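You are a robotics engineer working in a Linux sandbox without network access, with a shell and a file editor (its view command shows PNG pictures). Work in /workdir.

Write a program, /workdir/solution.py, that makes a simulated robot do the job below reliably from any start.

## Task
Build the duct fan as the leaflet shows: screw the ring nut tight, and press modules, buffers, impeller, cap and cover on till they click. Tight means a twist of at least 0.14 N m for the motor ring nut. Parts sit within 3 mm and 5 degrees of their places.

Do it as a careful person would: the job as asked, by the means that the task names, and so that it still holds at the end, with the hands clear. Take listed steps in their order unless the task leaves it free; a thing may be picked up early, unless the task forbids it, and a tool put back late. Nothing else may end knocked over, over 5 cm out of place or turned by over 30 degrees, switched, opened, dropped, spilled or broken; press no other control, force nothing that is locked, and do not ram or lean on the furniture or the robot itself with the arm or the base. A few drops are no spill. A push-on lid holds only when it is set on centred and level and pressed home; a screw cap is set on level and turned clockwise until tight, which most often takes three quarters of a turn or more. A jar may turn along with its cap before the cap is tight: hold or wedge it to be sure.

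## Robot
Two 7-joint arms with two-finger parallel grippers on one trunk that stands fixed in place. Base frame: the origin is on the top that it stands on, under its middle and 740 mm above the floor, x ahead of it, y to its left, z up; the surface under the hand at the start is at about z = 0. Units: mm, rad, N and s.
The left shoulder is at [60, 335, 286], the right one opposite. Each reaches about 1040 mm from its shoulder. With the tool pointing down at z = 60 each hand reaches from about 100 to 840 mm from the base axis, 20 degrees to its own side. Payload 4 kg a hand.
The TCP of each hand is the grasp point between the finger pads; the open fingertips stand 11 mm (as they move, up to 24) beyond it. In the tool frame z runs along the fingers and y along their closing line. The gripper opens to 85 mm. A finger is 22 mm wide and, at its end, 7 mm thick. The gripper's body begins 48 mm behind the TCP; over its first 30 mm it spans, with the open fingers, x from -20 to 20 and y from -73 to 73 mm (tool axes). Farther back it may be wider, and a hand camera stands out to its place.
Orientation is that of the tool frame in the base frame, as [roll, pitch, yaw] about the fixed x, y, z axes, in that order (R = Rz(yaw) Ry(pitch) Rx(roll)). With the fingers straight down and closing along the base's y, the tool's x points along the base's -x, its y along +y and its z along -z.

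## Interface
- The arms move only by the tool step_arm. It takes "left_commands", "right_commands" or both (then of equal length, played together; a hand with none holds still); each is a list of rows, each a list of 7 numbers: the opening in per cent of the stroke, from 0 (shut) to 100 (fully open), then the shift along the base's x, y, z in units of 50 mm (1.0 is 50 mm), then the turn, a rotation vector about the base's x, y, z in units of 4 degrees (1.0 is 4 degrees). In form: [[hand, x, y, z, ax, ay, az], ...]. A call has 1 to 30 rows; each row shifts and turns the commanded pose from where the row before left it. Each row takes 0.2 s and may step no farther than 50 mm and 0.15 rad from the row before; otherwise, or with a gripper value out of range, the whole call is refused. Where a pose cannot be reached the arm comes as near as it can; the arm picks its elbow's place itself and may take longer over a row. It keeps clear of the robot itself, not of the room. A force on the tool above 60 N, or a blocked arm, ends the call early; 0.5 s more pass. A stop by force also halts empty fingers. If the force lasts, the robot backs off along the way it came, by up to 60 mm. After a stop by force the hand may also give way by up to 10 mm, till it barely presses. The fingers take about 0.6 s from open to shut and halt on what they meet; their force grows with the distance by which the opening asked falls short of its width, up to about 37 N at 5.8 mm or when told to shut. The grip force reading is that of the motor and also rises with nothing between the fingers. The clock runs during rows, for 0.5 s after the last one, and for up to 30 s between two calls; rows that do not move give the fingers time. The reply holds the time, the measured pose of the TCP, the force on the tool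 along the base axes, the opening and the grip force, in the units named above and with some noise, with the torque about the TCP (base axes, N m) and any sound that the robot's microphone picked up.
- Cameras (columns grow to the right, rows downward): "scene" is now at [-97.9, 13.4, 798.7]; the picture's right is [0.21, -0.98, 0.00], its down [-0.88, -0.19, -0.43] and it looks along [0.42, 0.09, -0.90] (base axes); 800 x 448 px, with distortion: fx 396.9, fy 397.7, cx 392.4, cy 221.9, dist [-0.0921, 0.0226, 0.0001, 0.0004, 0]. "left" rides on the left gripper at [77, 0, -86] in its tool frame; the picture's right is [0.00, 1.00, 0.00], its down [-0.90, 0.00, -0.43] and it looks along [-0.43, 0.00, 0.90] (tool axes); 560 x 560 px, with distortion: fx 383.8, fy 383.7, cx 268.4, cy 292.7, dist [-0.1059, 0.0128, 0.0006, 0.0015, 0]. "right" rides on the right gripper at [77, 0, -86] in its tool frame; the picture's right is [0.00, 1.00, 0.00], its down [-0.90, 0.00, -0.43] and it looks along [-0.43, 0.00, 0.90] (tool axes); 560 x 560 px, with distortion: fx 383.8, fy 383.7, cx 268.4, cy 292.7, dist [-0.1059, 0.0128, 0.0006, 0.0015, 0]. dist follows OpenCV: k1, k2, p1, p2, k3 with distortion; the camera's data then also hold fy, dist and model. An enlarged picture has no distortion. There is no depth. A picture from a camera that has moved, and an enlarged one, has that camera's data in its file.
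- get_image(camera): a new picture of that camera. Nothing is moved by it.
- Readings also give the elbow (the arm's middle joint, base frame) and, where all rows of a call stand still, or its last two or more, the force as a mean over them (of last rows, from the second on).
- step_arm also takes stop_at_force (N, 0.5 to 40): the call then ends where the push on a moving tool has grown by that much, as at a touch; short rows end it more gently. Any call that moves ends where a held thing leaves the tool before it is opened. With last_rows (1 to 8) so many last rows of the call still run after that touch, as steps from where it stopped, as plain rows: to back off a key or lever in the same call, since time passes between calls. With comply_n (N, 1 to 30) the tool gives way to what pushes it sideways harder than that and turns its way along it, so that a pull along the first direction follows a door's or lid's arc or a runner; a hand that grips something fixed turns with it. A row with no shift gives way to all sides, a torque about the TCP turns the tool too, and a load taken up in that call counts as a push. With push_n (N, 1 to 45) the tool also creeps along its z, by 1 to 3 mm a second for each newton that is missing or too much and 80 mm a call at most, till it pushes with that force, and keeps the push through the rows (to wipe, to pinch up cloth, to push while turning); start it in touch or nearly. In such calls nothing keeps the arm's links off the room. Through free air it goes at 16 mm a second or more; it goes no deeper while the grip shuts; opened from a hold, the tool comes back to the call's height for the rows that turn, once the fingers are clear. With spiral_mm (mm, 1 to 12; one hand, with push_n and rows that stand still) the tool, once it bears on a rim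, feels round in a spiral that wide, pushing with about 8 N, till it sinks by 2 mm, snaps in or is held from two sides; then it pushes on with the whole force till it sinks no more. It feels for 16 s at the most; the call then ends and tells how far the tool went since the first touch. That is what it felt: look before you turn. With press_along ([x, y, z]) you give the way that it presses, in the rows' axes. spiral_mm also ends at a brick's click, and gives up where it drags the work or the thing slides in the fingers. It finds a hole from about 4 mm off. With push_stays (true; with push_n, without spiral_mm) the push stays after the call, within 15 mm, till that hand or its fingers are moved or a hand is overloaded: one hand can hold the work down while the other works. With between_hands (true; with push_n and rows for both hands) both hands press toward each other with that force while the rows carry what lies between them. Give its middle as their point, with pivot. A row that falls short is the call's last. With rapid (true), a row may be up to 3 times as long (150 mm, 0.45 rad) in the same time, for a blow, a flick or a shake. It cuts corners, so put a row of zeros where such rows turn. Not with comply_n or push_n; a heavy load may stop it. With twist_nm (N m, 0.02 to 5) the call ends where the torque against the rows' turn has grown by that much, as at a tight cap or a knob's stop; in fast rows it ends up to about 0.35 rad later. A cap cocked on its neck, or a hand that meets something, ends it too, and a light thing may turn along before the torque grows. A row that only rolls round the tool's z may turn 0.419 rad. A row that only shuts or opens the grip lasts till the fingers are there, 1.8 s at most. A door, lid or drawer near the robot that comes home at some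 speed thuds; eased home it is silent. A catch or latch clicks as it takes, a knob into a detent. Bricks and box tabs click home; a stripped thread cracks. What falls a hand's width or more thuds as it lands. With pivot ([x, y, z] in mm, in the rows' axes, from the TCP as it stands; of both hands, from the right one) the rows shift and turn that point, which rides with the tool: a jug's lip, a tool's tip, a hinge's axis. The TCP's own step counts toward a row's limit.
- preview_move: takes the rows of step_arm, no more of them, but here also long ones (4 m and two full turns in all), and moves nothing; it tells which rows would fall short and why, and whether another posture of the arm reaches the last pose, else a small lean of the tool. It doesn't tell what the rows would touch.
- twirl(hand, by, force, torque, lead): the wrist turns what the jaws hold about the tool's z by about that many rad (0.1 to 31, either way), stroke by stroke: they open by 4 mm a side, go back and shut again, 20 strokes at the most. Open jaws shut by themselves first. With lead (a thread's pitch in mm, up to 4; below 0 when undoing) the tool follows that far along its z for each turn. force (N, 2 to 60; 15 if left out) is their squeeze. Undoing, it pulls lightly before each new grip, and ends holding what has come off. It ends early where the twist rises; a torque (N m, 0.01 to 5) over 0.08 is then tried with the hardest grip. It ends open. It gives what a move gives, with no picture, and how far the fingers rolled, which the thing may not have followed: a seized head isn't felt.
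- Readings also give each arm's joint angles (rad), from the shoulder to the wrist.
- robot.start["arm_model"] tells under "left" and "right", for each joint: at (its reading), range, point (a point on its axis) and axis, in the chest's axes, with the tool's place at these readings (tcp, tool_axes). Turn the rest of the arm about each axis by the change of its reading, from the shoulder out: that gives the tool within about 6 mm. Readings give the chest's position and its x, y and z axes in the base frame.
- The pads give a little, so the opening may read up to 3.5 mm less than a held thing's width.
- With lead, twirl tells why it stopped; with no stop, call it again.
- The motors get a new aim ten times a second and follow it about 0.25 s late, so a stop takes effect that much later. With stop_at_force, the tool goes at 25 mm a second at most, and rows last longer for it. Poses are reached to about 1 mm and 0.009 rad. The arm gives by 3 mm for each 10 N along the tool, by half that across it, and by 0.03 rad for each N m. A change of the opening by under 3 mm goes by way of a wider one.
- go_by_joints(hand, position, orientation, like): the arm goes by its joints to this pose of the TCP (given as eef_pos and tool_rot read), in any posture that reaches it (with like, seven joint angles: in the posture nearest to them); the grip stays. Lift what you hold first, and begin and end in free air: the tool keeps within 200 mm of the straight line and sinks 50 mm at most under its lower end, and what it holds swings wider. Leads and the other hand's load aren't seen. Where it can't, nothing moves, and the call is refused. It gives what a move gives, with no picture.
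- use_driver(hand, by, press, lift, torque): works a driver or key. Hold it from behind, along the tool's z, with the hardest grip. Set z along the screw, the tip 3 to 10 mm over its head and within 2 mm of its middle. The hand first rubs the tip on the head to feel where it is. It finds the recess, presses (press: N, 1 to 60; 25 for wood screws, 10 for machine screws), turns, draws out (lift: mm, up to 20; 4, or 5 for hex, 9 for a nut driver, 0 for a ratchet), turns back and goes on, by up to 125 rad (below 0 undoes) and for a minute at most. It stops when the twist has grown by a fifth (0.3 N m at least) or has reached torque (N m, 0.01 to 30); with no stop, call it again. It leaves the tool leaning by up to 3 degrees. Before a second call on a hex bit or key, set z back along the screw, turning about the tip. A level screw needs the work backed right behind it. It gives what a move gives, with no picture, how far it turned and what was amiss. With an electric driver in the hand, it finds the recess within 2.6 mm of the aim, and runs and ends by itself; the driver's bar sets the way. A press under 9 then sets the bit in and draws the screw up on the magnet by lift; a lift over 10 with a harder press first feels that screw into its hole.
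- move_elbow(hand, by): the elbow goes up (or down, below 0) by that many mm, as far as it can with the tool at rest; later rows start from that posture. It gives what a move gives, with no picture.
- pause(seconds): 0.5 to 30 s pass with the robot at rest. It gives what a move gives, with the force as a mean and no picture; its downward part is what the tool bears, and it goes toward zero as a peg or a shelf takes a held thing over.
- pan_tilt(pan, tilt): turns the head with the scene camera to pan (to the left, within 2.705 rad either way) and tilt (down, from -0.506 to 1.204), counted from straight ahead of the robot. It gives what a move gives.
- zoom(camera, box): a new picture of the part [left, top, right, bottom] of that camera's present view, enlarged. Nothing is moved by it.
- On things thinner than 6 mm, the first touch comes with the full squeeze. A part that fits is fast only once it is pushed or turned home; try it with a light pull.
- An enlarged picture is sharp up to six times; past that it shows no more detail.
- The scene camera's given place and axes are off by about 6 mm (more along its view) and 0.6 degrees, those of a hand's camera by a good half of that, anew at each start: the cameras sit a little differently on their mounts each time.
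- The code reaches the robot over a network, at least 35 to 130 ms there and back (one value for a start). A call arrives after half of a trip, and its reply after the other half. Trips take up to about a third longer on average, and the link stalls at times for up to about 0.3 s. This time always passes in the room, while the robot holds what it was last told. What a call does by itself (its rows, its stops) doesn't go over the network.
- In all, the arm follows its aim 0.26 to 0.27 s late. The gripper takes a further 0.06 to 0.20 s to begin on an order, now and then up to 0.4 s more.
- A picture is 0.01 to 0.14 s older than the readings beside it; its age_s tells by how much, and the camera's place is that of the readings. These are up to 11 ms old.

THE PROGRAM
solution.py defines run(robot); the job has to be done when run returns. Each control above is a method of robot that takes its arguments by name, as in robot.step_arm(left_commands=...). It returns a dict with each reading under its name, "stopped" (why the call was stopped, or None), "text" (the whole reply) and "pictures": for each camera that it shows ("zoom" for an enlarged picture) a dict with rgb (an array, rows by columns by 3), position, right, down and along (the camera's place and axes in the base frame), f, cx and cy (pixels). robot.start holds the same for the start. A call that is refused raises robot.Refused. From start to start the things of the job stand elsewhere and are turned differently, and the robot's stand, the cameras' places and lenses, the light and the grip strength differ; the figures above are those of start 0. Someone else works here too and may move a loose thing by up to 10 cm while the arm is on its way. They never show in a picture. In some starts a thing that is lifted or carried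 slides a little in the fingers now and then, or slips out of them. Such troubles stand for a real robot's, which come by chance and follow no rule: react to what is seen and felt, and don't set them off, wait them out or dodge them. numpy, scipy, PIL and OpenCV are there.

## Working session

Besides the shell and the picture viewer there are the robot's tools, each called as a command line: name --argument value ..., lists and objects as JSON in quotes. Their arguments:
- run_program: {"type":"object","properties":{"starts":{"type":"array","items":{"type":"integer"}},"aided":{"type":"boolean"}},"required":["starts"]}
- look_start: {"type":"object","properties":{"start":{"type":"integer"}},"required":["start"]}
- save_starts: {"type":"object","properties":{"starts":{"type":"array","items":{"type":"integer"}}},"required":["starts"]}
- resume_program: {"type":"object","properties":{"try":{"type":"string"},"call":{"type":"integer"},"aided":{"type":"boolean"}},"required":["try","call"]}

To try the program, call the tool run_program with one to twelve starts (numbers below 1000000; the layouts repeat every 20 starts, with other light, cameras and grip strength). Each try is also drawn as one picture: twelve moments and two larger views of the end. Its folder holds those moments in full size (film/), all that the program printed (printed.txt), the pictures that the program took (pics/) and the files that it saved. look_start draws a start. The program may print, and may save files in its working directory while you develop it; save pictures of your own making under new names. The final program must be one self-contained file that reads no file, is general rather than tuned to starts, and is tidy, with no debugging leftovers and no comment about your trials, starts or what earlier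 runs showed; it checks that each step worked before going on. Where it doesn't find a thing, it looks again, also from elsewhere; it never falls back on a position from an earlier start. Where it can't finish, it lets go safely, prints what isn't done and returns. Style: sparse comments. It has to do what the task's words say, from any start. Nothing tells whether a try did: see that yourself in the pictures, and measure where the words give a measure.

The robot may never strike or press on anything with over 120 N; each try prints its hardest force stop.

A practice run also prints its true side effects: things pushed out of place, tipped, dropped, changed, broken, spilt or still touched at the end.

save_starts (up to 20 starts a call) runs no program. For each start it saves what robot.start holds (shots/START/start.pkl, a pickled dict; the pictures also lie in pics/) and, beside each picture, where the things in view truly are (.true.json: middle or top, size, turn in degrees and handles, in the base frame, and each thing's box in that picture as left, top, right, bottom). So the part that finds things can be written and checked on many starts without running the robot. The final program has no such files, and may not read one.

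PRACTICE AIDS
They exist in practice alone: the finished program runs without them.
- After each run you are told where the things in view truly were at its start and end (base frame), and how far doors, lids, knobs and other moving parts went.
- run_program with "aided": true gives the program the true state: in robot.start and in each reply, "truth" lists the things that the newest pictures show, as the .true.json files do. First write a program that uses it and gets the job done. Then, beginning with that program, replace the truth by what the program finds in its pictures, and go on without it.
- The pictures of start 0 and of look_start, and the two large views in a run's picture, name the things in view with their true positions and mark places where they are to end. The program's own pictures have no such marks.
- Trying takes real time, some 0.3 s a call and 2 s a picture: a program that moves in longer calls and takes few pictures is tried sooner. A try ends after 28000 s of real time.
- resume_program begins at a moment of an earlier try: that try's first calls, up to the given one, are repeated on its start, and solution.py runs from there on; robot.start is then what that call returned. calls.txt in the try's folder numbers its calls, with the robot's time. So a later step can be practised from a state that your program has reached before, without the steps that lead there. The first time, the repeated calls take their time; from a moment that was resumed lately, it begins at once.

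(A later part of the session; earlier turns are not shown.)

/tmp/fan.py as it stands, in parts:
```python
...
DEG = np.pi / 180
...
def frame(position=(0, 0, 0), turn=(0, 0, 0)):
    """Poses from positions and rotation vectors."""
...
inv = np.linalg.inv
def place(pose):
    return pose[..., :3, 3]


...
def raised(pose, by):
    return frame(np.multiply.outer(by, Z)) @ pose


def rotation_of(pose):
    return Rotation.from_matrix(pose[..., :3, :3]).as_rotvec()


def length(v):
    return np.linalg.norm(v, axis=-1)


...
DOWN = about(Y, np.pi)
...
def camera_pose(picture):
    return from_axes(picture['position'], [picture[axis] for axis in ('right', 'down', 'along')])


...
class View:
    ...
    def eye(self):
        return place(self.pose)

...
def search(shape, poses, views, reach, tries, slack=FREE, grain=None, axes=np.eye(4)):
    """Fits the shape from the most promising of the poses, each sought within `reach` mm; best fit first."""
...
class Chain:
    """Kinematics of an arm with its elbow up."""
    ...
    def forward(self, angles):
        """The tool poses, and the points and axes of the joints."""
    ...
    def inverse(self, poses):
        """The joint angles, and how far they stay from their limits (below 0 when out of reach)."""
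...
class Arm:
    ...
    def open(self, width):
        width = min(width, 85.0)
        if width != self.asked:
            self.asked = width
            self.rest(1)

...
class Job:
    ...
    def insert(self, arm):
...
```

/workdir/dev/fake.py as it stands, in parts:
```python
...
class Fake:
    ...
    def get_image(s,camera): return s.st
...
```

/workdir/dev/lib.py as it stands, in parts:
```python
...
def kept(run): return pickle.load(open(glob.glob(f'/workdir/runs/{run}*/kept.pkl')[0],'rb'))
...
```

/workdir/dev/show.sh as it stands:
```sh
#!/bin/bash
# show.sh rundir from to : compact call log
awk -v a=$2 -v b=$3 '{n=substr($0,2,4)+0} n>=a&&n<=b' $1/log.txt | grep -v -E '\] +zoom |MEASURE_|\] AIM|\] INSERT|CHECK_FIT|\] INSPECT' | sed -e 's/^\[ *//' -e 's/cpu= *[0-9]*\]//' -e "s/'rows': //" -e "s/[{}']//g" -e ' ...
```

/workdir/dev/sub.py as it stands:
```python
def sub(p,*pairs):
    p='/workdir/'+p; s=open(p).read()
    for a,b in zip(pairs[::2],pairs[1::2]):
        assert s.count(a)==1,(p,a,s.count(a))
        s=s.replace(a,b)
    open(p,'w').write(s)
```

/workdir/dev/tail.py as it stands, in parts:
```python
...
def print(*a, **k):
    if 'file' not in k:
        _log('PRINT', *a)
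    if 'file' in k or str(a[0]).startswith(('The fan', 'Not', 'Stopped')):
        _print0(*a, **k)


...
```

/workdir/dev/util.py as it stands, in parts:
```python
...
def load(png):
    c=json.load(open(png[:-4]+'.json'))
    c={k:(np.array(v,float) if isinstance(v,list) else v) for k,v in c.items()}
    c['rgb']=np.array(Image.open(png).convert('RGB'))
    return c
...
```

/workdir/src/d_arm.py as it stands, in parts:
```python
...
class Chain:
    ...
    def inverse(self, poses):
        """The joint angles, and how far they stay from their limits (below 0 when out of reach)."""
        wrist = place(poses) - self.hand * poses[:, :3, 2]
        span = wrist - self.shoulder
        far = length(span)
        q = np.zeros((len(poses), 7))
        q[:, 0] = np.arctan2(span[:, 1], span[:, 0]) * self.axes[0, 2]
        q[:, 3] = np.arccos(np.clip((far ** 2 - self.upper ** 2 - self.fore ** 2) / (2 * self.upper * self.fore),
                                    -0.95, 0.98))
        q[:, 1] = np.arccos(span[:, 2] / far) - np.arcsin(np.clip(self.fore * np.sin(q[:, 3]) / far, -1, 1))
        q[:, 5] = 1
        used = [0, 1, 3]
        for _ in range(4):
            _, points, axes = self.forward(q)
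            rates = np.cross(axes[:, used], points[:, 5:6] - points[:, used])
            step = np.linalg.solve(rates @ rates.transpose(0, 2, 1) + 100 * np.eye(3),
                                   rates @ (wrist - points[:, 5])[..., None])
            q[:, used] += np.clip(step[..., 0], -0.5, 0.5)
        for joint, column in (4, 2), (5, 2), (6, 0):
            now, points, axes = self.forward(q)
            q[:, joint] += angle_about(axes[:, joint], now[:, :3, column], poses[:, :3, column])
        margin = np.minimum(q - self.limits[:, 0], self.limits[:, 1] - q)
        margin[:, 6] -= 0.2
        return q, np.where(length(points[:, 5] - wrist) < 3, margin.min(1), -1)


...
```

```bash
cd /workdir; export OMP_NUM_THREADS=1; cat > dev/an_elbow2.py <<'E'
import pickle,numpy as np,sys
sys.path.insert(0,'/workdir/dev')
from lib import *
def follow(ch,q,goal,n=8):
    q=q.copy()
    for k in range(n):
        now,points,axes=ch.forward(q)
        J=np.concatenate([np.cross(axes,place(now)[:,None]-points)/300,axes],2).transpose(0,2,1)
        e=np.c_[(place(goal)-place(now))/300,rotation_of(goal@inv(now))]/(n-k)
        q+=(np.linalg.pinv(J)@e[...,None])[...,0]
    return q
for run,s in ('021_start6',6),('021_start4',4):
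    st=pickle.load(open(f'/workdir/shots/{s}/start.pkl','rb'))
    for rec in pickle.load(open(f'/workdir/runs/{run}/elbow.pkl','rb')):
        _,side,pose,q,el,qq=rec[0]
        ch=Chain(st['arm_model'][side],np.array(st['chest position']))
        p0=ch.forward(q[None])[0]
        goal=rec[3][2]@inv(pose)@p0
        f=follow(ch,q[None],goal)[0]
        if abs(rec[3][3][2]-q[2])>0.035 or abs(f[2]-q[2])>0.035: print(side[0],np.round(rec[3][3]-q,2),np.round(f-q,2),'elbow',np.round(rec[3][4]-el),np.round(ch.forward(f[None])[1][0,3]-ch.forward(q[None])[1][0,3]))
        if abs(q[2])>0.1: print('   go',np.round(q,2),np.round(qq,2))
# the start 3 case
k=kept('020_start3'); st=pickle.load(open(f'/workdir/shots/3/start.pkl','rb'))
ch=Chain(st['arm_model']['right'],np.array(st['chest position']))
for ln in 20,:
  for yaw in (0,):
    pose=frame((347,-244,145),X*-ln*DEG)@DOWN
    for sg in 1,-1:
        pose=frame((347,-244,145),X*sg*ln*DEG)@DOWN
        q=ch.inverse(pose[None])[0]; f=follow(ch,q,raised(pose,-105)[None]); print(sg,q,f,ch.forward(q)[1][0,3],ch.forward(f)[1][0,3])
E
python3 dev/an_elbow2.py; grep -n "TAKE\|touch\|fingers met" runs/020_start8/log.txt | grep -B3 "fingers met" | cut -c1-260 | head -40
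```

```text
l [ 0.05  0.13  0.08  0.09  0.11 -0.18 -0.2 ] [ 0.05  0.13  0.07  0.09  0.12 -0.18 -0.2 ] elbow [ 13. -44. -29.] [ 16. -45. -30.]
l [-0.03  0.22 -0.04  0.15 -0.22 -0.31  0.29] [-0.03  0.22 -0.04  0.15 -0.22 -0.31  0.29] elbow [ 89.  -1. -14.] [ 90.  -1. -11.]
l [ 0.04  0.29  0.04  0.06  0.1  -0.22 -0.28] [ 0.03  0.29  0.02  0.06  0.1  -0.21 -0.29] elbow [   8. -104.  -57.] [  13. -105.  -56.]
l [ 0.03  0.17  0.05  0.12  0.14 -0.25 -0.19] [ 0.04  0.17  0.06  0.12  0.14 -0.26 -0.19] elbow [ 32. -63. -17.] [ 28. -61. -20.]
l [ 0.04  0.13  0.05  0.12  0.07 -0.23 -0.11] [ 0.02  0.14  0.03  0.12  0.08 -0.23 -0.13] elbow [ 45. -29. -21.] [ 45. -29. -21.]
r [ 0.03  0.14  0.04  0.11  0.1  -0.23 -0.15] [ 0.03  0.14  0.04  0.11  0.09 -0.23 -0.14] elbow [ 23.  52. -25.] [ 20.  52. -22.]
r [ 0.04  0.17  0.04  0.12  0.12 -0.26 -0.19] [ 0.03  0.17  0.04  0.12  0.12 -0.27 -0.18] elbow [ 72.   4. -18.] [ 70.   5. -19.]
r [-0.03  0.15 -0.04  0.1  -0.1  -0.19  0.19] [-0.03  0.15 -0.04  0.09 -0.11 -0.19  0.2 ] elbow [ 49. -34. -24.] [ 49. -31. -28.]
   go [ 0.69  0.04 -0.17  2.22  0.    0.88 -0.55] [ 0.85  0.04  0.    2.23 -0.    0.88 -0.55]
l [ 0.11  0.18  0.15  0.1   0.43 -0.17 -0.51] [ 0.13  0.18  0.17  0.1   0.42 -0.18 -0.5 ] elbow [ 27. -73. -31.] [ 22. -71. -28.]
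l [ 0.03  0.15  0.04  0.11  0.11 -0.23 -0.16] [ 0.04  0.14  0.05  0.11  0.1  -0.23 -0.15] elbow [ 34. -46. -24.] [ 32. -47. -23.]
   go [-0.12  0.04  0.22  2.22 -0.01  0.88 -2.54] [-0.32  0.04  0.    2.22 -0.    0.88 -2.56]
r [-0.04  0.13 -0.06  0.1  -0.06 -0.22  0.1 ] [-0.04  0.13 -0.06  0.1  -0.07 -0.22  0.11] elbow [ 41. -24. -30.] [ 42. -24. -26.]
r [ 0.03  0.1   0.04  0.1   0.03 -0.21 -0.06] [ 0.02  0.1   0.04  0.11  0.04 -0.21 -0.07] elbow [ 34.   5. -26.] [ 36.   5. -25.]
r [ 0.08  0.2   0.08  0.15  0.01 -0.34 -0.01] [ 0.02  0.2   0.    0.15  0.04 -0.34 -0.05] elbow [ 58.  64. -14.] [ 63.  55. -10.]
   go [ 0.7   0.03 -0.11  2.24  0.    0.88  0.28] [ 0.81  0.02  0.    2.24 -0.    0.88  0.28]
r [ 0.17  0.19  0.23  0.1   0.   -0.3  -0.03] [ 0.17  0.19  0.23  0.1   0.02 -0.3  -0.05] elbow [ 80.  20. -26.] [ 79.  22. -29.]
1 [[-0.07  0.26  0.    2.27 -0.55  0.72 -2.63]] [[-0.22  0.59 -0.2   2.37 -0.86  0.32 -2.25]] [ 165.96 -343.16  692.8 ] [ 284.53 -387.04  637.02]
-1 [[0.59 0.36 0.   2.1  0.37 0.91 2.3 ]] [[0.63 0.62 0.07 2.2  0.48 0.57 2.13]] [ 185.59 -253.07  679.95] [ 259.61 -189.64  628.55]
509:[ 333 t= 625.6 cpu=   70]     step_arm left {'push_n': 10, 'spiral_mm': 3, 'rows': '6 open 0 d [0. 0. 0.] r [0. 0. 0.]'} -> pos [389.7  58.4  99.2] F [-1.1 -0.5  0.8] Tz 0.02 open 16.5 q7 2.417 STOP  6 (left hand): it sank and bears again, or is held from 
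535:[ 347 t= 646.5 cpu=   74] TAKE rubber buffer right cost 10.2 width 18 opening 34 tool lean 58 held lean 32 [-0.36  0.   33.23]
543:[ 355 t= 665.5 cpu=   75]     step_arm right {'stop_at_force': 4, 'rows': '8 open 34 d [  0.   0. -30.] r [ 0.  0. -0.]'} -> pos [ 202.2 -158.4   37.6] F [ 0.4 -0.2  1.6] Tz -0.02 open 33.8 q7 -0.127 STOP  7 (right hand): touch 
544:[ 355 t= 665.5 cpu=   75] take TROUBLE the fingers met something on their way down
545:[ 355 t= 665.5 cpu=   75] PRINT rubber buffer: the fingers met something on their way down
587:[ 384 t= 725.0 cpu=   84] TAKE rubber buffer right cost 13.2 width 18 opening 34 tool lean 66 held lean 24 [ 1.12 -0.   34.01]
594:[ 391 t= 743.2 cpu=   85]     step_arm right {'stop_at_force': 4, 'rows': '8 open 34 d [  0.   0. -30.] r [ 0. -0.  0.]'} -> pos [ 206.8 -158.5   54. ] F [0.2 0.4 1.4] Tz -0.02 open 33.8 q7 -0.119 STOP  2 (right hand): touch 
595:[ 391 t= 743.2 cpu=   85] take TROUBLE the fingers met something on their way down
596:[ 391 t= 743.2 cpu=   85] PRINT rubber buffer: the fingers met something on their way down
607:[ 398 t= 758.3 cpu=   87] TAKE rubber buffer left cost 13.2 width 18 opening 34 tool lean 66 held lean 24 [-1.12 -0.   34.01]
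614:[ 405 t= 782.6 cpu=   87]     step_arm left {'stop_at_force': 4, 'rows': '8 open 34 d [  0.   0. -30.] r [-0. -0. -0.]'} -> pos [ 207.  -158.6   26.6] F [-1.4 -0.3  0.5] Tz 0.02 open 33.9 q7 2.503 STOP  8 (left hand): touch 
615:[ 405 t= 782.6 cpu=   87] take TROUBLE the fingers met something on their way down
616:[ 405 t= 782.6 cpu=   87] PRINT rubber buffer: the fingers met something on their way down
```

```bash
cd /workdir; grep -l "pop" runs/0[12]*/log.txt; grep -c "not between the fingers\|has slid\|left the tool\|leaves the tool" runs/01[6-9]*/log.txt runs/020*/log.txt | grep -v ':0'; grep -h -o "heard: [^|]*" runs/01[6-9]*/log.txt runs/020*/log.txt | sed 's/[0-9.]*//g' | sort | uniq -c | sort -rn | head; for f in $(grep -l "pop" runs/020*/log.txt | head -2); do n=$(grep "pop" $f | head -1 | cut -c2-5); echo $f; dev/show.sh $(dirname $f) $((n-9)) $((n+4)) 250; done
```

```text
runs/020_start8/log.txt
runs/019_start16/log.txt:6
runs/020_start1/log.txt:4
runs/020_start15/log.txt:3
     17 heard: snap 
     13 heard: snap
      1 heard: pop
runs/020_start8/log.txt
471 t= 925.8 go_by_joints right [261. 192. 159.] -> pos [260.5 191.7 158.3] F [ 0.2 -0.7 0.4] Tz -0.03 open 18.0 q7 -1.703 
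472 t= 928.2 right stop_at_force: 4, 9 open 0 d [ 0. 0. -33.] -> pos [261. 191.5 125.1] F [-0.3 -0.2 -0.3] Tz 0.03 open 18.0 q7 -1.702 
473 t= 928.2 = load rubber buffer sup 0.69 ev 45 d069_load_rubber_buffer in tool [-0.85 1.08 30.08] 0.0 alt 0.69/0.75 [-0.18 -0.01 -0.03] 1.1 mid [260.22 191.88 102.95] lean 0.2 err [-1.78 0.88 -1.05] tt 1
474 t= 928.2 = housing True right sup 0.61 ev 63 d070_housing [324.82 125.6 0.59] [0.01 0.03 0.33] [[325.0, 125.0, 44.0]]
475 t= 931.9 right stop_at_force: 4, 6 open 0 d [ -1.03 -0.26 -11.93] r [ 0. -0. -0.3] -> pos [259.7 192.2 113. ] F [ 0.1 0.5 -0.1] Tz -0.03 open 18.0 q7 -1.712 
476 t= 933.7 right stop_at_force: 4, 12 open 0 d [ 0. 0. -17.29] r [ 0. 0. -0.] -> pos [260.1 192.5 108.6] F [0.3 0.5 1.2] Tz 0.02 open 18.0 q7 -1.71 STOP 7 (right hand): touch 
477 t= 941.4 right push_n: 10, spiral_mm: 3, 6 open 0 d [0. 0. 0.] -> pos [256. 192.2 98.9] F [ 0.3 -0.1 1.3] Tz -0.02 open 18.0 q7 -1.723 STOP 6 (right hand): it sank and bears again, or is held from two sides the right tool went since the first tou
478 t= 943.5 right push_n: 10, 8 open 0 d [0. 0. 0.] -> pos [256.4 192.5 97.8] F [-1.3 -3.6 9.8] Tz -0.01 open 18.0 q7 -1.723 
479 t= 945.7 right push_n: 15, 8 open 0 d [0. 0. 0.] -> pos [256.5 192.6 96.9] F [-0.2 -5. 15.2] Tz -0.01 open 18.0 q7 -1.719 heard: snap
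480 t= 947.1 right 1 open 26 d [0. 0. 0.] -> pos [256.4 192.4 96.9] F [-0.8 0.5 0.2] Tz -0.02 open 25.9 q7 -1.719 heard: pop
481 t= 948.1 right 2 open 26 d [ 0. 0. 42.] r [ 0. -0. -0.] -> pos [256.2 192.2 129.5] F [ 0.5 0.7 -0.6] Tz 0.03 open 25.9 q7 -1.719 
482 t= 948.1 = housing True right sup 0.61 ev 64 d071_housing [324.24 126.38 0.62] [0.01 0.03 0.34] [[324.0, 126.0, 44.0]]
483 t= 948.1 = check rubber buffer clicked True sup 0.76 ev 47 d072_check_rubber_buffer [-0.19 -0.47 -0.06] 0.1 mid [257.5 192.27 76.51] lean 0.1 err [-0.5 0.27 0.51] tt 0
483 t= 948.1 FIT_ONE ============================== impeller
484 t= 950.5 right 2 open 26 d [0. 0. 9.71] -> pos [256.4 192.1 139.9] F [ 1. -0.5 0.2] Tz -0.02 open 25.9 q7 -1.719 
```

```bash
cd /workdir; n=$(grep "SCREW" runs/020_start8/log.txt | head -1 | cut -c2-5); dev/show.sh runs/020_start8 $((n-5)) $((n+32)) 200; grep -n "SCREW" runs/020_start{0,1,2,3,5,15}/log.txt | awk -F: '!s[$1]++' | cut -c1-80
```

```text
74 t= 135.5 right stop_at_force: 4, 9 open 0 d [ 0. 0. -32.] -> pos [324.9 126.2 118.3] F [ 0.5 0. -1. ] Tz 0.02 open 54.2 q7 -0.243 
75 t= 135.5 = load ring nut sup 0.47 ev 40 d009_load_ring_nut in tool [ 0.11 1.08 21.94] 0.0 alt 0.47/0.53 [0.06 0.02 0.16] 0.8 mid [325.89 126.21 103.29] lean 0.2 err [ 0.89 -0.79 1.29] tt 0
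76 t= 135.5 = housing True right sup 0.61 ev 131 d010_housing [325.3 124.75 0.54] [0.02 0.01 0.31] [[325.0, 125.0, 44.0]]
77 t= 138.4 right stop_at_force: 4, 7 open 0 d [ -0.3 -0.55 -12.8 ] r [0.02 0.01 0.01] -> pos [324.8 125.4 106.1] F [ 0.1 0.8 -0.3] Tz -0.03 open 54.2 q7 -0.243 
78 t= 141.2 right stop_at_force: 4, 15 open 0 d [ 0. 0. -21.62] r [ 0. 0. -0.] -> pos [325. 125. 96.4] F [-0.9 -0.9 0.4] Tz -0.01 open 54.2 q7 -0.243 STOP 10 (right hand): touch 
79 t= 158.6 right push_n: 10, spiral_mm: 3, 6 open 0 d [0. 0. 0.] -> pos [325. 123.6 92.4] F [-0.5 -2.5 9.3] Tz 0.06 open 54.2 q7 -0.265 the right tool went since the first touch: [0.0, -1.6, -0.8]
79 t= 158.6 SCREW 
80 t= 160.2 right twist_nm: 0.28, 5 open 0 d [0. 0. 0.] r [ 0. 0. -85.94] -> pos [324.2 124.6 92.3] F [0.5 0.3 6.5] Tz -0.01 open 54.2 q7 -1.054 
81 t= 162.1 right 1 open 64 d [0. 0. 0.] -> pos [324.2 124.6 92.3] F [-1.2 1.4 -0.3] Tz 0.0 open 64.1 q7 -1.054 
82 t= 164.9 right 10 open 64 d [0. 0. 0.] r [ 0. 0. 174.98] -> pos [324.3 123.3 88.4] F [-1.4 -0.4 -0.6] Tz -0.01 open 64.1 q7 0.557 
83 t= 165.9 right 2 open 64 d [1.01 1.42 3.81] r [-0.6 -0.29 -0. ] -> pos [324.8 124.7 92. ] F [-0.4 0.7 -0.2] Tz 0.07 open 64.1 q7 0.572 
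84 t= 167.6 right 1 open 0 d [0. 0. 0.] -> pos [324.9 124.6 92.3] F [ 0.8 -0.3 0.3] Tz 0.01 open 54.3 q7 0.572 
85 t= 169.8 right twist_nm: 0.28, 8 open 0 d [0. 0. 0.] r [ 0. 0. -137.51] -> pos [324.7 124.3 91.7] F [ 1.7 -1.5 0.6] Tz -0.07 open 54.3 q7 -0.656 
86 t= 170.8 right 1 open 64 d [0. 0. 0.] -> pos [324.7 124.4 91.9] F [ 0.5 -0.1 -0.3] Tz -0.03 open 64.7 q7 -0.656 
87 t= 173.6 right 10 open 64 d [0. 0. 0.] r [ 0. 0. 152.18] -> pos [324.4 124.5 92. ] F [0.2 0.1 0.2] Tz -0.01 open 64.7 q7 1.114 
88 t= 174.6 right 2 open 64 d [ 0. 0. -0.29] -> pos [324.3 124.6 91.9] F [1.1 0.4 0.3] Tz -0.01 open 64.7 q7 1.115 
89 t= 176.3 right 1 open 0 d [0. 0. 0.] -> pos [324.3 124.7 92.1] F [-0.1 0. -0.7] Tz -0.01 open 54.6 q7 1.115 
90 t= 179.3 right twist_nm: 0.28, 10 open 0 d [0. 0. 0.] r [ 0. 0. -171.89] -> pos [324.7 124.8 91.3] F [-0.6 0.6 -0.6] Tz -0.01 open 54.6 q7 -0.789 
91 t= 180.3 right 1 open 64 d [0. 0. 0.] -> pos [324.8 125. 91.3] F [ 0.2 -0.7 -0.2] Tz 0.0 open 65.1 q7 -0.791 
92 t= 183.0 right 10 open 64 d [0. 0. 0.] r [ 0. 0. 159.91] -> pos [325.5 124.8 91.9] F [ 0.5 -0.2 -0.7] Tz -0.01 open 65.1 q7 0.744 
93 t= 184.0 right 2 open 64 d [ 0. 0. -0.45] r [ 0. -0. 0.] -> pos [324.5 124.6 90.8] F [0. 1.2 0.6] Tz 0.0 open 65.1 q7 0.742 
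94 t= 185.7 right 1 open 0 d [0. 0. 0.] -> pos [324.5 124.7 90.8] F [0.1 0.1 0.2] Tz 0.0 open 54.8 q7 0.74 
95 t= 188.2 right twist_nm: 0.28, 9 open 0 d [0. 0. 0.] r [ 0. 0. -154.7] -> pos [324. 124.1 90.3] F [ 1. -0.9 -0.5] Tz -0.01 open 54.8 q7 -0.63 
96 t= 189.3 right 1 open 64 d [0. 0. 0.] -> pos [324.7 124.6 90.9] F [-0.5 -0.1 0.2] Tz -0.04 open 65.4 q7 -0.634 
97 t= 192.0 right 10 open 64 d [0. 0. 0.] r [ 0. 0. 150.92] -> pos [324.7 125. 91.6] F [-0.6 -0.1 0.3] Tz -0.04 open 65.4 q7 0.993 
98 t= 193.0 right 2 open 64 d [ 0. 0. -0.33] -> pos [324.9 125. 91.4] F [-0.2 0. -1.3] Tz 0.03 open 65.4 q7 0.991 
99 t= 194.7 right 1 open 0 d [0. 0. 0.] -> pos [324.8 124.9 91.6] F [-0.3 -0.9 1.8] Tz -0.02 open 54.9 q7 0.993 
100 t= 197.4 right twist_nm: 0.28, 9 open 0 d [0. 0. 0.] r [ 0. 0. -154.7] -> pos [325. 124.5 91. ] F [0.2 0.6 0.5] Tz 0.0 open 54.9 q7 -0.81 
101 t= 198.4 right 1 open 64 d [0. 0. 0.] -> pos [325.2 124.5 91. ] F [-0.3 0.4 1. ] Tz 0.0 open 64.8 q7 -0.812 
102 t= 201.2 right 10 open 64 d [0. 0. 0.] r [ 0. 0. 161.12] -> pos [325.2 124.7 91.1] F [-0.5 -0.8 0.4] Tz 0.0 open 64.8 q7 0.967 
103 t= 202.2 right 2 open 64 d [ 0. 0. -0.43] -> pos [325.1 124.4 90.8] F [-0.3 -0.2 -0.6] Tz -0.01 open 64.8 q7 0.963 
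104 t= 203.9 right 1 open 0 d [0. 0. 0.] -> pos [325.2 124.4 91. ] F [-0.8 -0.1 -0.5] Tz 0.01 open 54.9 q7 0.963 
105 t= 206.7 right twist_nm: 0.28, 9 open 0 d [0. 0. 0.] r [ 0. 0. -154.7] -> pos [324.2 124.6 90.3] F [-0.5 0.8 0.4] Tz 0.04 open 54.9 q7 -0.688 
106 t= 208.2 right 1 open 64 d [0. 0. 0.] -> pos [324.3 124.6 90.2] F [-0.1 -0.6 0.7] Tz 0.02 open 65.1 q7 -0.689 
107 t= 210.9 right 10 open 64 d [0. 0. 0.] r [ 0. 0. 154.07] -> pos [325.2 125.2 90.6] F [ 0.3 0.1 -0.1] Tz -0.03 open 65.1 q7 0.997 
108 t= 211.9 right 2 open 64 d [ 0. 0. -0.39] r [ 0. 0. -0.] -> pos [324.9 125.2 90.2] F [0.6 0.2 0.4] Tz 0.04 open 65.1 q7 0.993 
109 t= 213.6 right 1 open 0 d [0. 0. 0.] -> pos [324.9 125.1 90.5] F [-0.4 -0.1 0. ] Tz -0.01 open 54.7 q7 0.993 
110 t= 216.3 right twist_nm: 0.28, 9 open 0 d [0. 0. 0.] r [ 0. 0. -154.7] -> pos [325. 125.5 89.7] F [ 1.2 -1.2 -0.6] Tz 0.06 open 54.7 q7 -0.679 
111 t= 217.3 right 1 open 64 d [0. 0. 0.] -> pos [325. 125.6 89.8] F [0.8 0.2 0. ] Tz -0.02 open 64.9 q7 -0.681 
runs/020_start0/log.txt:128:[  77 t= 152.3 cpu=   28] SCREW 
runs/020_start1/log.txt:160:[ 102 t= 209.5 cpu=   38] SCREW 
runs/020_start2/log.txt:130:[  79 t= 161.5 cpu=   36] SCREW 
runs/020_start3/log.txt:132:[  81 t= 153.8 cpu=   33] SCREW 
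runs/020_start5/log.txt:157:[  99 t= 204.4 cpu=   35] SCREW 
runs/020_start15/log.txt:136:[  85 t= 164.7 cpu=   31] SCREW 
```

```bash
cd /workdir; grep -n "PRINT.*\(not between the fingers\|has slid\)\|left the tool\|leaves the tool" runs/019_start16/log.txt runs/020_start1/log.txt runs/020_start15/log.txt | cut -c1-200; for f in runs/020_start1 runs/020_start15; do n=$(grep "not between the fingers\|has slid" $f/log.txt| head -1 | cut -c2-5); echo $f; dev/show.sh $f $((n-7)) $((n+1)) 230; done; dev/show.sh runs/020_start0 74 77 200
cat > solution.py <<'E'
import numpy as np
np.set_printoptions(precision=2, suppress=True, linewidth=200)
def run(robot):
    s = 'left' if robot.start['left_opening'] < 70 and robot.start['left_eef_pos'][2] < 150 else 'right'
    def show(tag, r):
        print(tag, 't', r['time_s'], np.array(r[s + '_eef_pos']), 'F', np.array(r[s + '_force']), 'T', r[s + '_ft_torque'], 'open', r[s + '_opening'], 'q', np.array(r[s + '_joint angles']), 'elbow', np.round(r[s + '_elbow']), r['stopped'],
              [l for l in r['text'].splitlines() if not l.startswith(('left_', 'right_', 'time_s', 'chest', 'head'))], [k for k in r if not k.startswith(('left_', 'right_'))] if tag == 'first' else '')
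    show('start', robot.start)
    for by in 1.5, 8, 22, 6:
        show('first' if by == 1.5 else by, robot.twirl(hand=s, by=by, force=15, torque=0.25, lead=1.5))
    cmd = s + '_commands'
    show('shut', robot.step_arm(**{cmd: [[0] * 7]}))
    for k in range(4):
        show('roll', robot.step_arm(**{cmd: [[0, 0, 0, 0, 0, 0, -0.6]] * 2 + [[0] * 7] * 4}))
    show('open', robot.step_arm(**{cmd: [[80] + [0] * 6]}))
    robot.step_arm(**{cmd: [[80, 0, 0, 0.8, 0, 0, 0]] * 2})
    robot.get_image(camera=s)
E
```

```text
runs/019_start16/log.txt:229:[ 144 t= 263.1 cpu=   44] PRINT motor: the motor has slid in the fingers
runs/019_start16/log.txt:1237:[ 835 t=1275.5 cpu=  132] PRINT shaft cap: the shaft cap has slid in the fingers
runs/020_start1/log.txt:236:[ 174 t= 302.4 cpu=   39]     go_by_joints left {'hand': 'left', 'position': '[378. 509. 306.]'} -> pos [342.1 148.3 138.7] F [1.  0.6 7.6] Tz -0.02 open 0.0 q7 2.599 STOP 
runs/020_start1/log.txt:238:[ 174 t= 302.4 cpu=   39] PRINT ring nut: the part is not between the fingers
runs/020_start1/log.txt:240:[ 175 t= 304.9 cpu=   39]     go_by_joints left {'hand': 'left', 'position': '[357. 456. 390.]'} -> pos [344.1 202.7 137.1] F [0.4 0.  3. ] Tz 0.0 open 0.0 q7 2.374 STOP st
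runs/020_start15/log.txt:212:[ 157 t= 249.7 cpu=   31]     go_by_joints left {'hand': 'left', 'position': '[420. 270. 306.]'} -> pos [325.3  16.  152.2] F [-0.8  0.4 -0.3] Tz 0.01 open 0.0 q7 2.536 ST
runs/020_start15/log.txt:214:[ 157 t= 249.7 cpu=   31] PRINT ring nut: the part is not between the fingers
runs/020_start1
167 t= 290.7 left 1 open 0 d [0. 0. 0.] -> pos [324.3 26.3 93.8] F [1. 0.3 0.4] Tz 0.0 open 54.1 q7 3.063 
168 t= 292.3 left twist_nm: 0.28, 13 open 0 d [0. 0. 0.] r [ 0. 0. -223.45] -> pos [324.3 26.3 93.8] F [1.2 0.6 0.1] Tz 0.03 open 54.1 q7 3.063 left hand out of reach, approached as far as the arm can: row 1 (row 1: joint 6, 7 at 
169 t= 293.8 left 1 open 64 d [0. 0. 0.] -> pos [323.3 26.4 93.7] F [-0.5 -0.3 -0.1] Tz 0.01 open 65.1 q7 3.06 
170 t= 294.6 left 10 open 64 d [0. 0. 0.] r [ 0. 0. -60.73] -> pos [322.2 26.5 93.6] F [-0.1 -0.6 -0.4] Tz -0.02 open 65.1 q7 3.065 left hand out of reach, approached as far as the arm can: row 1 (row 1: joint 6, 7 at its end (1 i
171 t= 295.8 left 2 open 64 d [ 2.57 -0.91 0.47] r [ 0.1 0.31 -0. ] -> pos [323.5 26.4 94.8] F [0. 0.2 0.4] Tz 0.02 open 65.1 q7 3.06 
172 t= 297.7 left 1 open 0 d [0. 0. 0.] -> pos [324. 26.1 95. ] F [-0.2 -0.8 0.3] Tz -0.02 open 53.9 q7 3.058 
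172 t= 297.7 screw TROUBLE the ring nut does not get tight
172 t= 297.7 insert TROUBLE the ring nut does not get tight
172 t= 297.7 PRINT ring nut: the ring nut does not get tight
172 t= 297.7 PUT_ASIDE 
173 t= 299.1 left 3 open 0 d [ 0. 0. 45.05] r [ 0. -0. -0.] -> pos [323.8 26.4 139.2] F [-0.1 0.6 -4.3] Tz -0.06 open 53.9 q7 3.053 
174 t= 302.4 go_by_joints left [378. 509. 306.] -> pos [342.1 148.3 138.7] F [1. 0.6 7.6] Tz -0.02 open 0.0 q7 2.599 STOP stopped (left hand): the held thing left the tool stopped (left hand): the held thing left the tool; the com
174 t= 302.4 put_aside TROUBLE the part is not between the fingers
174 t= 302.4 PRINT ring nut: the part is not between the fingers
174 t= 302.4 SURVEY [ring nut]
175 t= 304.9 go_by_joints left [357. 456. 390.] -> pos [344.1 202.7 137.1] F [0.4 0. 3. ] Tz 0.0 open 0.0 q7 2.374 STOP stopped (left hand): the held thing left the tool stopped (left hand): the held thing left the tool; the comma
175 t= 304.9 survey TROUBLE the left arm was stopped on its way
175 t= 304.9 PRINT ring nut: the left arm was stopped on its way
175 t= 304.9 SURVEY [ring nut]
runs/020_start15
150 t= 240.3 left 1 open 0 d [0. 0. 0.] -> pos [ 275.8 -125.6 94.8] F [-3. 1.8 0.8] Tz 0.03 open 54.1 q7 3.065 
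151 t= 241.1 left twist_nm: 0.28, 13 open 0 d [0. 0. 0.] r [ 0. 0. -223.45] -> pos [ 275.9 -125.6 94.8] F [-1.2 3.1 1.4] Tz 0.01 open 54.1 q7 3.065 left hand out of reach, approached as far as the arm can: row 1 (row 1: joint 7 at
152 t= 242.1 left 1 open 64 d [0. 0. 0.] -> pos [ 276.8 -126.3 94.6] F [0.1 0.3 0.3] Tz 0.01 open 64.3 q7 3.068 
153 t= 242.8 left 10 open 64 d [0. 0. 0.] r [ 0. 0. -61.19] -> pos [ 276.7 -126.3 94.6] F [ 0.3 -0.1 0.2] Tz 0.0 open 64.3 q7 3.068 left hand out of reach, approached as far as the arm can: row 1 (row 1: joint 7 at its end (1 is a
154 t= 243.8 left 2 open 64 d [-0.8 0.59 0.31] r [-0.14 -0.03 0. ] -> pos [ 275.9 -125.6 95.4] F [ 0. -0.5 0.1] Tz -0.01 open 64.3 q7 3.058 
155 t= 245.3 left 1 open 0 d [0. 0. 0.] -> pos [ 275.6 -125.7 95.7] F [-0.7 0.5 0.5] Tz -0.03 open 54.0 q7 3.058 
155 t= 245.3 screw TROUBLE the ring nut does not get tight
155 t= 245.3 insert TROUBLE the ring nut does not get tight
155 t= 245.3 PRINT ring nut: the ring nut does not get tight
155 t= 245.3 PUT_ASIDE 
156 t= 246.4 left 3 open 0 d [ 0. 0. 45.07] -> pos [ 275.1 -124.9 139.7] F [-0.5 -0.4 -4.3] Tz -0.01 open 54.0 q7 3.06 
157 t= 249.7 go_by_joints left [420. 270. 306.] -> pos [325.3 16. 152.2] F [-0.8 0.4 -0.3] Tz 0.01 open 0.0 q7 2.536 STOP stopped (left hand): the held thing left the tool stopped (left hand): the held thing left the tool; the com
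157 t= 249.7 put_aside TROUBLE the part is not between the fingers
157 t= 249.7 PRINT ring nut: the part is not between the fingers
157 t= 249.7 SURVEY [ring nut]
158 t= 254.7 go_by_joints left [380. 287. 390.] -> pos [379.9 287.7 390.5] F [0.2 0.1 0. ] Tz 0.01 open 0.0 q7 1.065 
74 t= 146.7 = load ring nut sup 0.44 ev 31 d009_load_ring_nut in tool [-0.52 -0.37 24.49] 0.0 alt 0.44/0.55 [ 0.81 0.02 -1.12] 0.4 mid [326.11 124.62 101.74] lean 0.1 err [ 1.11 0.62 -1.26] tt 0
75 t= 146.7 = housing True left sup 0.55 ev 99 d010_housing [325.62 124.75 -0.43] [-0. 0.01 0.1 ] [[325.0, 125.0, 44.0]]
76 t= 149.7 left stop_at_force: 4, 7 open 0 d [ -0.12 -0.2 -12.06] r [-0. 0.01 0.09] -> pos [325.6 124.4 107.8] F [ 0.4 -0.3 0.4] Tz -0.01 open 53.8 q7 0.908 
77 t= 152.3 left stop_at_force: 4, 15 open 0 d [ 0. 0. -21.74] r [ 0. -0. -0.] -> pos [325. 124.9 96.2] F [ 0.8 0.2 -0.9] Tz 0.0 open 53.8 q7 0.906 STOP 10 (left hand): touch 
77 t= 152.3 SCREW 
```

resume_program --try "020_start0" --call 77 --aided true

```text
start 0: the program ran to its end; ended at 293 s after 12 calls; force stops 0; side effects: none; picture: runs/022_start0/film.png
truly, at the start (base frame, mm): fan motor middle [369.0, -73.0, 49.0], turned -131.0 degrees; air guide ring middle [498.0, 235.0, 28.0], turned -80.0 degrees; motor ring nut middle [183.0, -204.0, 13.0], turned 102.0 degrees; timer module middle [187.0, -307.0, 18.0], turned 124.0 degrees; humidity module middle [181.0, 34.0, 16.0], turned 62.0 degrees; terminal block middle [452.0, -298.0, 21.0], turned -56.0 degrees; rubber buffer middle [218.0, -105.0, 17.0], turned -13.0 degrees; rubber buffer middle [457.0, 13.0, 17.0], turned -8.0 degrees; rubber buffer middle [312.0, -80.0, 17.0], turned 173.0 degrees; rubber buffer middle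 [394.0, -292.0, 17.0], turned 81.0 degrees; fan impeller middle [310.0, -177.0, 21.0], turned 61.0 degrees; shaft cap middle [208.0, 272.0, 17.0], turned 57.0 degrees; fan grille cover middle [241.0, 451.0, 45.0], turned -117.0 degrees; fan housing middle [325.0, 125.0, 44.0], turned -90.0 degrees; duct fan work board middle [375.0, 125.0, 34.0], turned -90.0 degrees; duct fan leaflet middle [670.0, 125.0, 133.0], turned -90.0 degrees
truly, at the end (base frame, mm): fan motor middle [325.0, 125.0, 72.0], turned -132.0 degrees; air guide ring middle [498.0, 235.0, 28.0], turned -81.0 degrees; motor ring nut middle [325.0, 125.0, 72.0], turned -3.0 degrees; timer module middle [186.0, -307.0, 18.0], turned 124.0 degrees; humidity module middle [180.0, 34.0, 16.0], turned 62.0 degrees; terminal block middle [452.0, -298.0, 21.0], turned -56.0 degrees; rubber buffer middle [218.0, -105.0, 17.0], turned -13.0 degrees; rubber buffer middle [457.0, 13.0, 17.0], turned -8.0 degrees; rubber buffer middle [312.0, -80.0, 17.0], turned 172.0 degrees; rubber buffer middle [394.0, -292.0, 17.0], turned 81.0 degrees; fan impeller middle [310.0, -177.0, 21.0], turned 61.0 degrees; shaft cap middle [208.0, 272.0, 17.0], turned 57.0 degrees; fan grille cover middle [241.0, 451.0, 45.0], turned -117.0 degrees; fan housing middle [325.0, 125.0, 44.0], turned -91.0 degrees; duct fan work board middle [375.0, 125.0, 34.0], turned -90.0 degrees; duct fan leaflet middle [670.0, 125.0, 133.0], turned -90.0 degrees
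"] 
first t 159.5 [325.2 124.9  96.2] F [-0.7 -0.3  0.7] T [0.03, 0.04, 0.0] open 67.9 q [ 0.21  0.48 -0.59  2.16  0.46  0.62  1.94] elbow [248. 297. 662.] None ['fingers rolled: 1.501', 'strokes: 2'] ['stopped', 'text', 'time_s', 'chest position', 'chest axes', 'head pan, tilt', 'fingers rolled', 'strokes', 'truth', 'pictures']
8 t 203.6 [325.1 124.8  94.7] F [ 0.  -1.1  0. ] T [-0.02, -0.01, -0.01] open 67.9 q [ 0.36  0.45 -0.39  2.15  0.31  0.59  0.67] elbow [232. 269. 666.] None ['fingers rolled: 7.994', 'strokes: 5'] 
22 t 269.9 [325.2 125.8  92.2] F [ 0.3 -0.7  0.5] T [0.03, 0.02, 0.02] open 67.1 q [ 0.33  0.47 -0.44  2.15  0.37  0.61  0.55] elbow [241. 275. 659.] the twist at the wrist rose to the torque asked for ['fingers rolled: 12.409', 'strokes: 7', 'stopped: the twist at the wrist rose to the torque asked for'] 
6 t 281.5 [325.2 125.7  92.2] F [ 0.1  0.8 -0.4] T [-0.01, 0.02, 0.02] open 68.3 q [ 0.32  0.48 -0.46  2.15  0.38  0.61  0.58] elbow [242. 275. 661.] the twist at the wrist rose to the torque asked for ['fingers rolled: 0.035', 'strokes: 2', 'stopped: the twist at the wrist rose to the torque asked for'] 
shut t 283.0 [325.1 125.5  92.3] F [ 0.4 -0.6 -0.1] T [0.03, 0.02, -0.09] open 54.2 q [ 0.32  0.48 -0.46  2.15  0.38  0.62  0.58] elbow [242. 275. 661.] None ["left joints allow a turn about the tool's z of: [3.316, -5.236]"] 
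roll t 284.9 [325.3 126.2  92.2] F [-1.6  0.7  1. ] T [-0.13, -0.08, 0.25] open 54.2 q [ 0.31  0.48 -0.47  2.15  0.4   0.62  0.64] elbow [246. 282. 661.] None ["left joints allow a turn about the tool's z of: [3.316, -5.411]"] 
roll t 286.7 [325.3 125.8  92.2] F [ 0.  -0.9  0. ] T [-0.04, -0.26, 0.74] open 54.3 q [ 0.3   0.48 -0.49  2.15  0.42  0.62  0.69] elbow [246. 280. 662.] None ["left joints allow a turn about the tool's z of: [3.142, -5.411]"] 
roll t 288.5 [325.4 126.2  92.2] F [ 0.4  0.4 -1.2] T [0.02, -0.12, 0.95] open 54.3 q [ 0.28  0.49 -0.52  2.15  0.44  0.62  0.76] elbow [248. 282. 658.] None ["left joints allow a turn about the tool's z of: [3.142, -5.585]"] 
roll t 290.3 [325.5 125.6  92.6] F [0.9 1.3 1.6] T [0.12, 0.25, 0.59] open 55.2 q [ 0.26  0.5  -0.54  2.14  0.45  0.64  0.83] elbow [250. 285. 657.] None ["left joints allow a turn about the tool's z of: [2.967, -5.585]"] 
open t 291.5 [325.4 125.5  92.5] F [0.1 0.3 0.8] T [0.01, 0.01, 0.02] open 68.1 q [ 0.26  0.5  -0.55  2.14  0.46  0.64  0.84] elbow [251. 288. 657.] None ["left joints allow a turn about the tool's z of: [2.967, -5.585]"]
```

```bash
cd /workdir; python3 - <<'E'
import re,glob
for f in ['runs/019_start16','runs/020_start3','runs/020_start8']:
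    kind=None;seq=[];on=False
    for l in open(f+'/log.txt'):
        m=re.search(r'FIT_ONE =+ (.*)',l)
        if m: kind=m[1]
        if '] INSERT' in l: seq=[];on=True
        if on and 'step_arm' in l:
            z=re.search(r'pos \[ *\S+ +\S+ +(\S+?) *\] F \[(.*?)\]',l)
            tag='spiral' if 'spiral_mm' in l else 'push'+re.search(r"push_n': (\d+)",l)[1] if 'push_n' in l else 'touch' if 'touch' in l else None
            if tag or 'heard' in l:
                F=[float(x) for x in z[2].split()]
                seq.append(f"{tag}@{z[1]}"+(f"(lat{(F[0]**2+F[1]**2)**.5:.0f})" if tag and 'push' in tag else '')+('*'+re.search(r'heard: (\w+)',l)[1] if 'heard' in l else ''))
        if on and '] PRESS' in l: seq.append('PRESS')
        if on and ('CHECK_FIT' in l or 'insert TROUBLE' in l):
            on=False
            if kind!='ring nut': print(f[5:],kind,' '.join(seq))
E
```

```text
019_start16 motor push5@108.1(lat1)
019_start16 motor spiral@106.7
019_start16 motor 
019_start16 motor push5@109.(lat1)
019_start16 motor push5@107.8(lat2)
019_start16 motor push5@107.5(lat1)
019_start16 motor push5@107.(lat1)
019_start16 terminal block spiral@101.3*snap
019_start16 humidity module spiral@101.2*snap
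019_start16 timer module None@102.6*snap
019_start16 rubber buffer spiral@97.6*snap
019_start16 rubber buffer spiral@98.3*snap
019_start16 rubber buffer spiral@98.3*snap
019_start16 rubber buffer spiral@99.2 push10@98.1(lat1) push15@97.4(lat4)*snap
019_start16 impeller None@117.9*snap
019_start16 shaft cap 
019_start16 shaft cap push10@131.5(lat1)*snap
019_start16 air guide ring push5@120.6(lat1)
019_start16 cover push10@149.5(lat4)*snap
020_start3 motor touch@108.5 push5@108.4(lat2)
020_start3 terminal block touch@106.4 spiral@102.2*snap
020_start3 humidity module touch@102.1*snap
020_start3 timer module touch@105.7 spiral@101.8*snap
020_start3 rubber buffer touch@109.2 spiral@98.4*snap
020_start3 rubber buffer touch@108. spiral@96.9*snap
020_start3 rubber buffer None@98.2*snap
020_start3 rubber buffer touch@109.7 spiral@98.9*snap
020_start3 impeller touch@116.9*snap
020_start3 shaft cap touch@133.4 push10@132.2(lat3)*snap
020_start3 air guide ring touch@124.1 spiral@119.1 push5@119.1(lat1)
020_start3 cover touch@148.8*snap
020_start8 motor touch@108.1 push5@108.(lat2)
020_start8 terminal block touch@106.3 spiral@102.2*snap
020_start8 humidity module touch@102.3*snap
020_start8 timer module touch@102.6*snap
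020_start8 rubber buffer touch@97.3*snap
020_start8 rubber buffer touch@108.7 spiral@99.2*snap
020_start8 rubber buffer touch@107.6 spiral@97.5*snap
020_start8 rubber buffer touch@108.6 spiral@98.9 push10@97.8(lat4) push15@96.9(lat5)*snap None@96.9*pop
020_start8 impeller touch@147.2 spiral@116.6*snap
020_start8 shaft cap touch@138.9 spiral@132. push10@131.8(lat5) push15@128.8(lat7) push20@128.(lat9) PRESS touch@143.7 push20@142.4(lat7)*snap
020_start8 air guide ring touch@120. push5@120.(lat1)
020_start8 cover touch@151. push10@149.9(lat3)*snap
```

```bash
cd /workdir; export OMP_NUM_THREADS=1; python3 - <<'E'
import sys; sys.path.insert(0,'dev')
from sub import sub
sub('src/d_arm.py','''        margin = np.minimum(q - self.limits[:, 0], self.limits[:, 1] - q)
        margin[:, 6] -= 0.2
        return q, np.where(length(points[:, 5] - wrist) < 3, margin.min(1), -1)
''','''        return q, np.where(length(points[:, 5] - wrist) < 3, self.margin(q), -1)

    def follow(self, angles, poses, steps=6):
        """The same for going straight on to the poses, which the robot does with the least motion of its joints."""
        q = angles.copy()
        for remaining in range(steps, 0, -1):
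            now, points, axes = self.forward(q)
            rates = np.concatenate([np.cross(axes, place(now)[:, None] - points) / 300, axes], 2)
            way = np.c_[(place(poses) - place(now)) / 300, rotation_of(poses @ inv(now))] / remaining
            q += (rates @ np.linalg.solve(rates.transpose(0, 2, 1) @ rates + 1e-4 * np.eye(6), way[..., None]))[..., 0]
        return q, np.where(length(place(self.forward(q)[0]) - place(poses)) < 6, self.margin(q), -1)

    def margin(self, angles):
        return (np.minimum(angles - self.limits[:, 0], self.limits[:, 1] - angles) - [0, 0, 0, 0, 0, 0, 0.2]).min(1)
''')
E
ls runs/020_start3/pics | sed -n 1,6p; ls runs/020_start3/pics | wc -l; cat > dev/an_elbow3.py <<'E'
import sys; sys.path.insert(0,'/workdir/dev')
from lib import *
st=pickle.load(open(f'/workdir/shots/3/start.pkl','rb'))
ch=Chain(st['arm_model']['right'],np.array(st['chest position']))
tool=frame(st['right_eef_pos'],Rotation.from_euler('xyz',st['right_tool_rot']).as_rotvec())
mount=inv(tool)@camera_pose(st['pictures']['right'])
stops={(349.6,-231.6,45.8),(352,-243.7,65.5),(348.8,-231.2,49.8),(348.3,-241.7,46.7)}
for f in sorted(glob.glob('/workdir/runs/020_start3/pics/*.json')):
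    if 'true' in f: continue
    j=json.load(open(f))
    if 'position' not in j: j=j.get('camera',j)
    try: p=camera_pose(j)@inv(mount)
    except Exception: continue
    if length(place(p)-[348,-243,69])<14:
        q=ch.inverse(raised(p,76)[None])[0]
        print(f[-20:],place(p),'top',q[0],ch.forward(q)[1][0,3])
        for z in 69,55,45,35:
            f2,m=ch.follow(q,raised(p,z-p[2,3])[None],12); P=ch.forward(f2)[1][0]; print('   ',z,f2[0],m,P[2],P[3],P[4])
E
python3 dev/an_elbow3.py
```

```text
000_left.json
000_left.png
000_right.json
000_right.png
000_scene.json
000_scene.png
308
3/pics/193_zoom.json [ 347.13 -244.7    68.16] top [-0.07  0.26  0.    2.26 -0.54  0.73 -1.94] [ 168.99 -343.34  691.99]
    69 [-0.16  0.48 -0.11  2.35 -0.73  0.45 -1.69] [0.18] [ 154.98 -356.81  471.94] [ 252.19 -365.65  658.39] [ 317.16 -353.24  460.65]
    55 [-0.18  0.53 -0.14  2.36 -0.78  0.39 -1.63] [0.17] [ 162.9  -360.94  467.03] [ 268.32 -373.96  648.7 ] [ 322.56 -356.04  448.17]
    45 [-0.2   0.57 -0.17  2.36 -0.81  0.35 -1.6 ] [0.17] [ 168.49 -364.47  463.08] [ 279.74 -381.08  640.95] [ 326.39 -358.44  438.99]
    35 [-0.23  0.61 -0.21  2.37 -0.84  0.31 -1.56] [0.17] [ 173.97 -368.54  458.74] [ 290.99 -389.29  632.42] [ 330.16 -361.2   429.57]
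3/pics/205_zoom.json [ 346.32 -245.08   70.91] top [-0.08  0.24  0.    2.29 -0.56  0.71  1.27] [ 160.24 -343.82  694.22]
    69 [-0.18  0.48 -0.13  2.37 -0.8   0.42  1.56] [0.16] [ 153.28 -359.21  472.44] [ 249.15 -370.51  659.44] [ 310.01 -356.51  460.51]
    55 [-0.22  0.53 -0.17  2.38 -0.86  0.36  1.62] [0.15] [ 161.39 -364.23  467.28] [ 265.74 -380.63  649.3 ] [ 315.57 -359.91  447.9 ]
    45 [-0.24  0.57 -0.21  2.39 -0.89  0.31  1.67] [0.14] [ 167.09 -368.6   463.08] [ 277.44 -389.44  641.06] [ 319.48 -362.88  438.58]
    35 [-0.27  0.61 -0.25  2.39 -0.93  0.27  1.71] [0.14] [ 172.65 -373.72  458.38] [ 288.89 -399.81  631.86] [ 323.31 -366.38  428.96]
3/pics/216_zoom.json [ 347.38 -243.74   67.06] top [-0.03  0.23  0.    2.29 -0.52  0.66  1.18] [ 157.5  -338.31  695.04]
    69 [-0.14  0.46 -0.14  2.38 -0.74  0.37  1.44] [0.15] [ 151.16 -354.28  474.19] [ 244.01 -360.55  662.94] [ 306.51 -343.06  464.8 ]
    55 [-0.17  0.51 -0.18  2.39 -0.79  0.31  1.5 ] [0.14] [ 159.64 -359.19  469.13] [ 261.37 -370.44  653.01] [ 312.32 -346.4   452.27]
    45 [-0.2   0.55 -0.22  2.4  -0.82  0.26  1.54] [0.13] [ 165.65 -363.53  464.96] [ 273.73 -379.2   644.86] [ 316.46 -349.35  442.98]
    35 [-0.23  0.59 -0.27  2.4  -0.85  0.21  1.58] [0.13] [ 171.59 -368.64  460.27] [ 285.97 -389.53  635.68] [ 320.56 -352.84  433.37]
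3/pics/227_zoom.json [ 346.9  -243.57   68.77] top [-0.06  0.25  0.    2.27 -0.53  0.71 -1.87] [ 165.48 -341.88  692.96]
    69 [-0.15  0.48 -0.11  2.36 -0.74  0.43 -1.61] [0.18] [ 154.15 -356.09  472.47] [ 250.39 -364.18  659.45] [ 314.68 -350.46  461.58]
    55 [-0.18  0.53 -0.15  2.36 -0.78  0.38 -1.56] [0.17] [ 162.2  -360.37  467.51] [ 266.8  -372.81  649.7 ] [ 320.18 -353.36  449.09]
    45 [-0.2   0.56 -0.18  2.37 -0.82  0.33 -1.52] [0.16] [ 167.89 -364.07  463.52] [ 278.44 -380.26  641.86] [ 324.08 -355.87  439.89]
    35 [-0.23  0.6  -0.22  2.37 -0.85  0.29 -1.48] [0.16] [ 173.48 -368.35  459.11] [ 289.91 -388.92  633.2 ] [ 327.92 -358.79  430.42]
3/pics/238_zoom.json [ 355.05 -233.34   69.26] top [0.35 0.64 0.   1.7  0.04 1.38 0.51] [ 297.84 -247.83  622.99]
    69 [0.35 0.78 0.   1.74 0.04 1.19 0.5 ] [0.79] [ 202.75 -289.58  435.36] [ 339.23 -232.19  584.91] [ 450.43 -184.63  415.07]
    55 [0.36 0.81 0.   1.75 0.04 1.16 0.5 ] [0.78] [ 206.58 -288.11  431.19] [ 346.89 -229.24  576.57] [ 453.   -183.64  402.98]
    45 [0.36 0.83 0.   1.75 0.04 1.14 0.5 ] [0.78] [ 209.3  -287.06  428.08] [ 352.32 -227.14  570.36] [ 454.82 -182.94  394.25]
    35 [0.36 0.85 0.   1.75 0.04 1.12 0.5 ] [0.78] [ 211.99 -286.01  424.87] [ 357.7  -225.05  563.93] [ 456.63 -182.24  385.46]
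```

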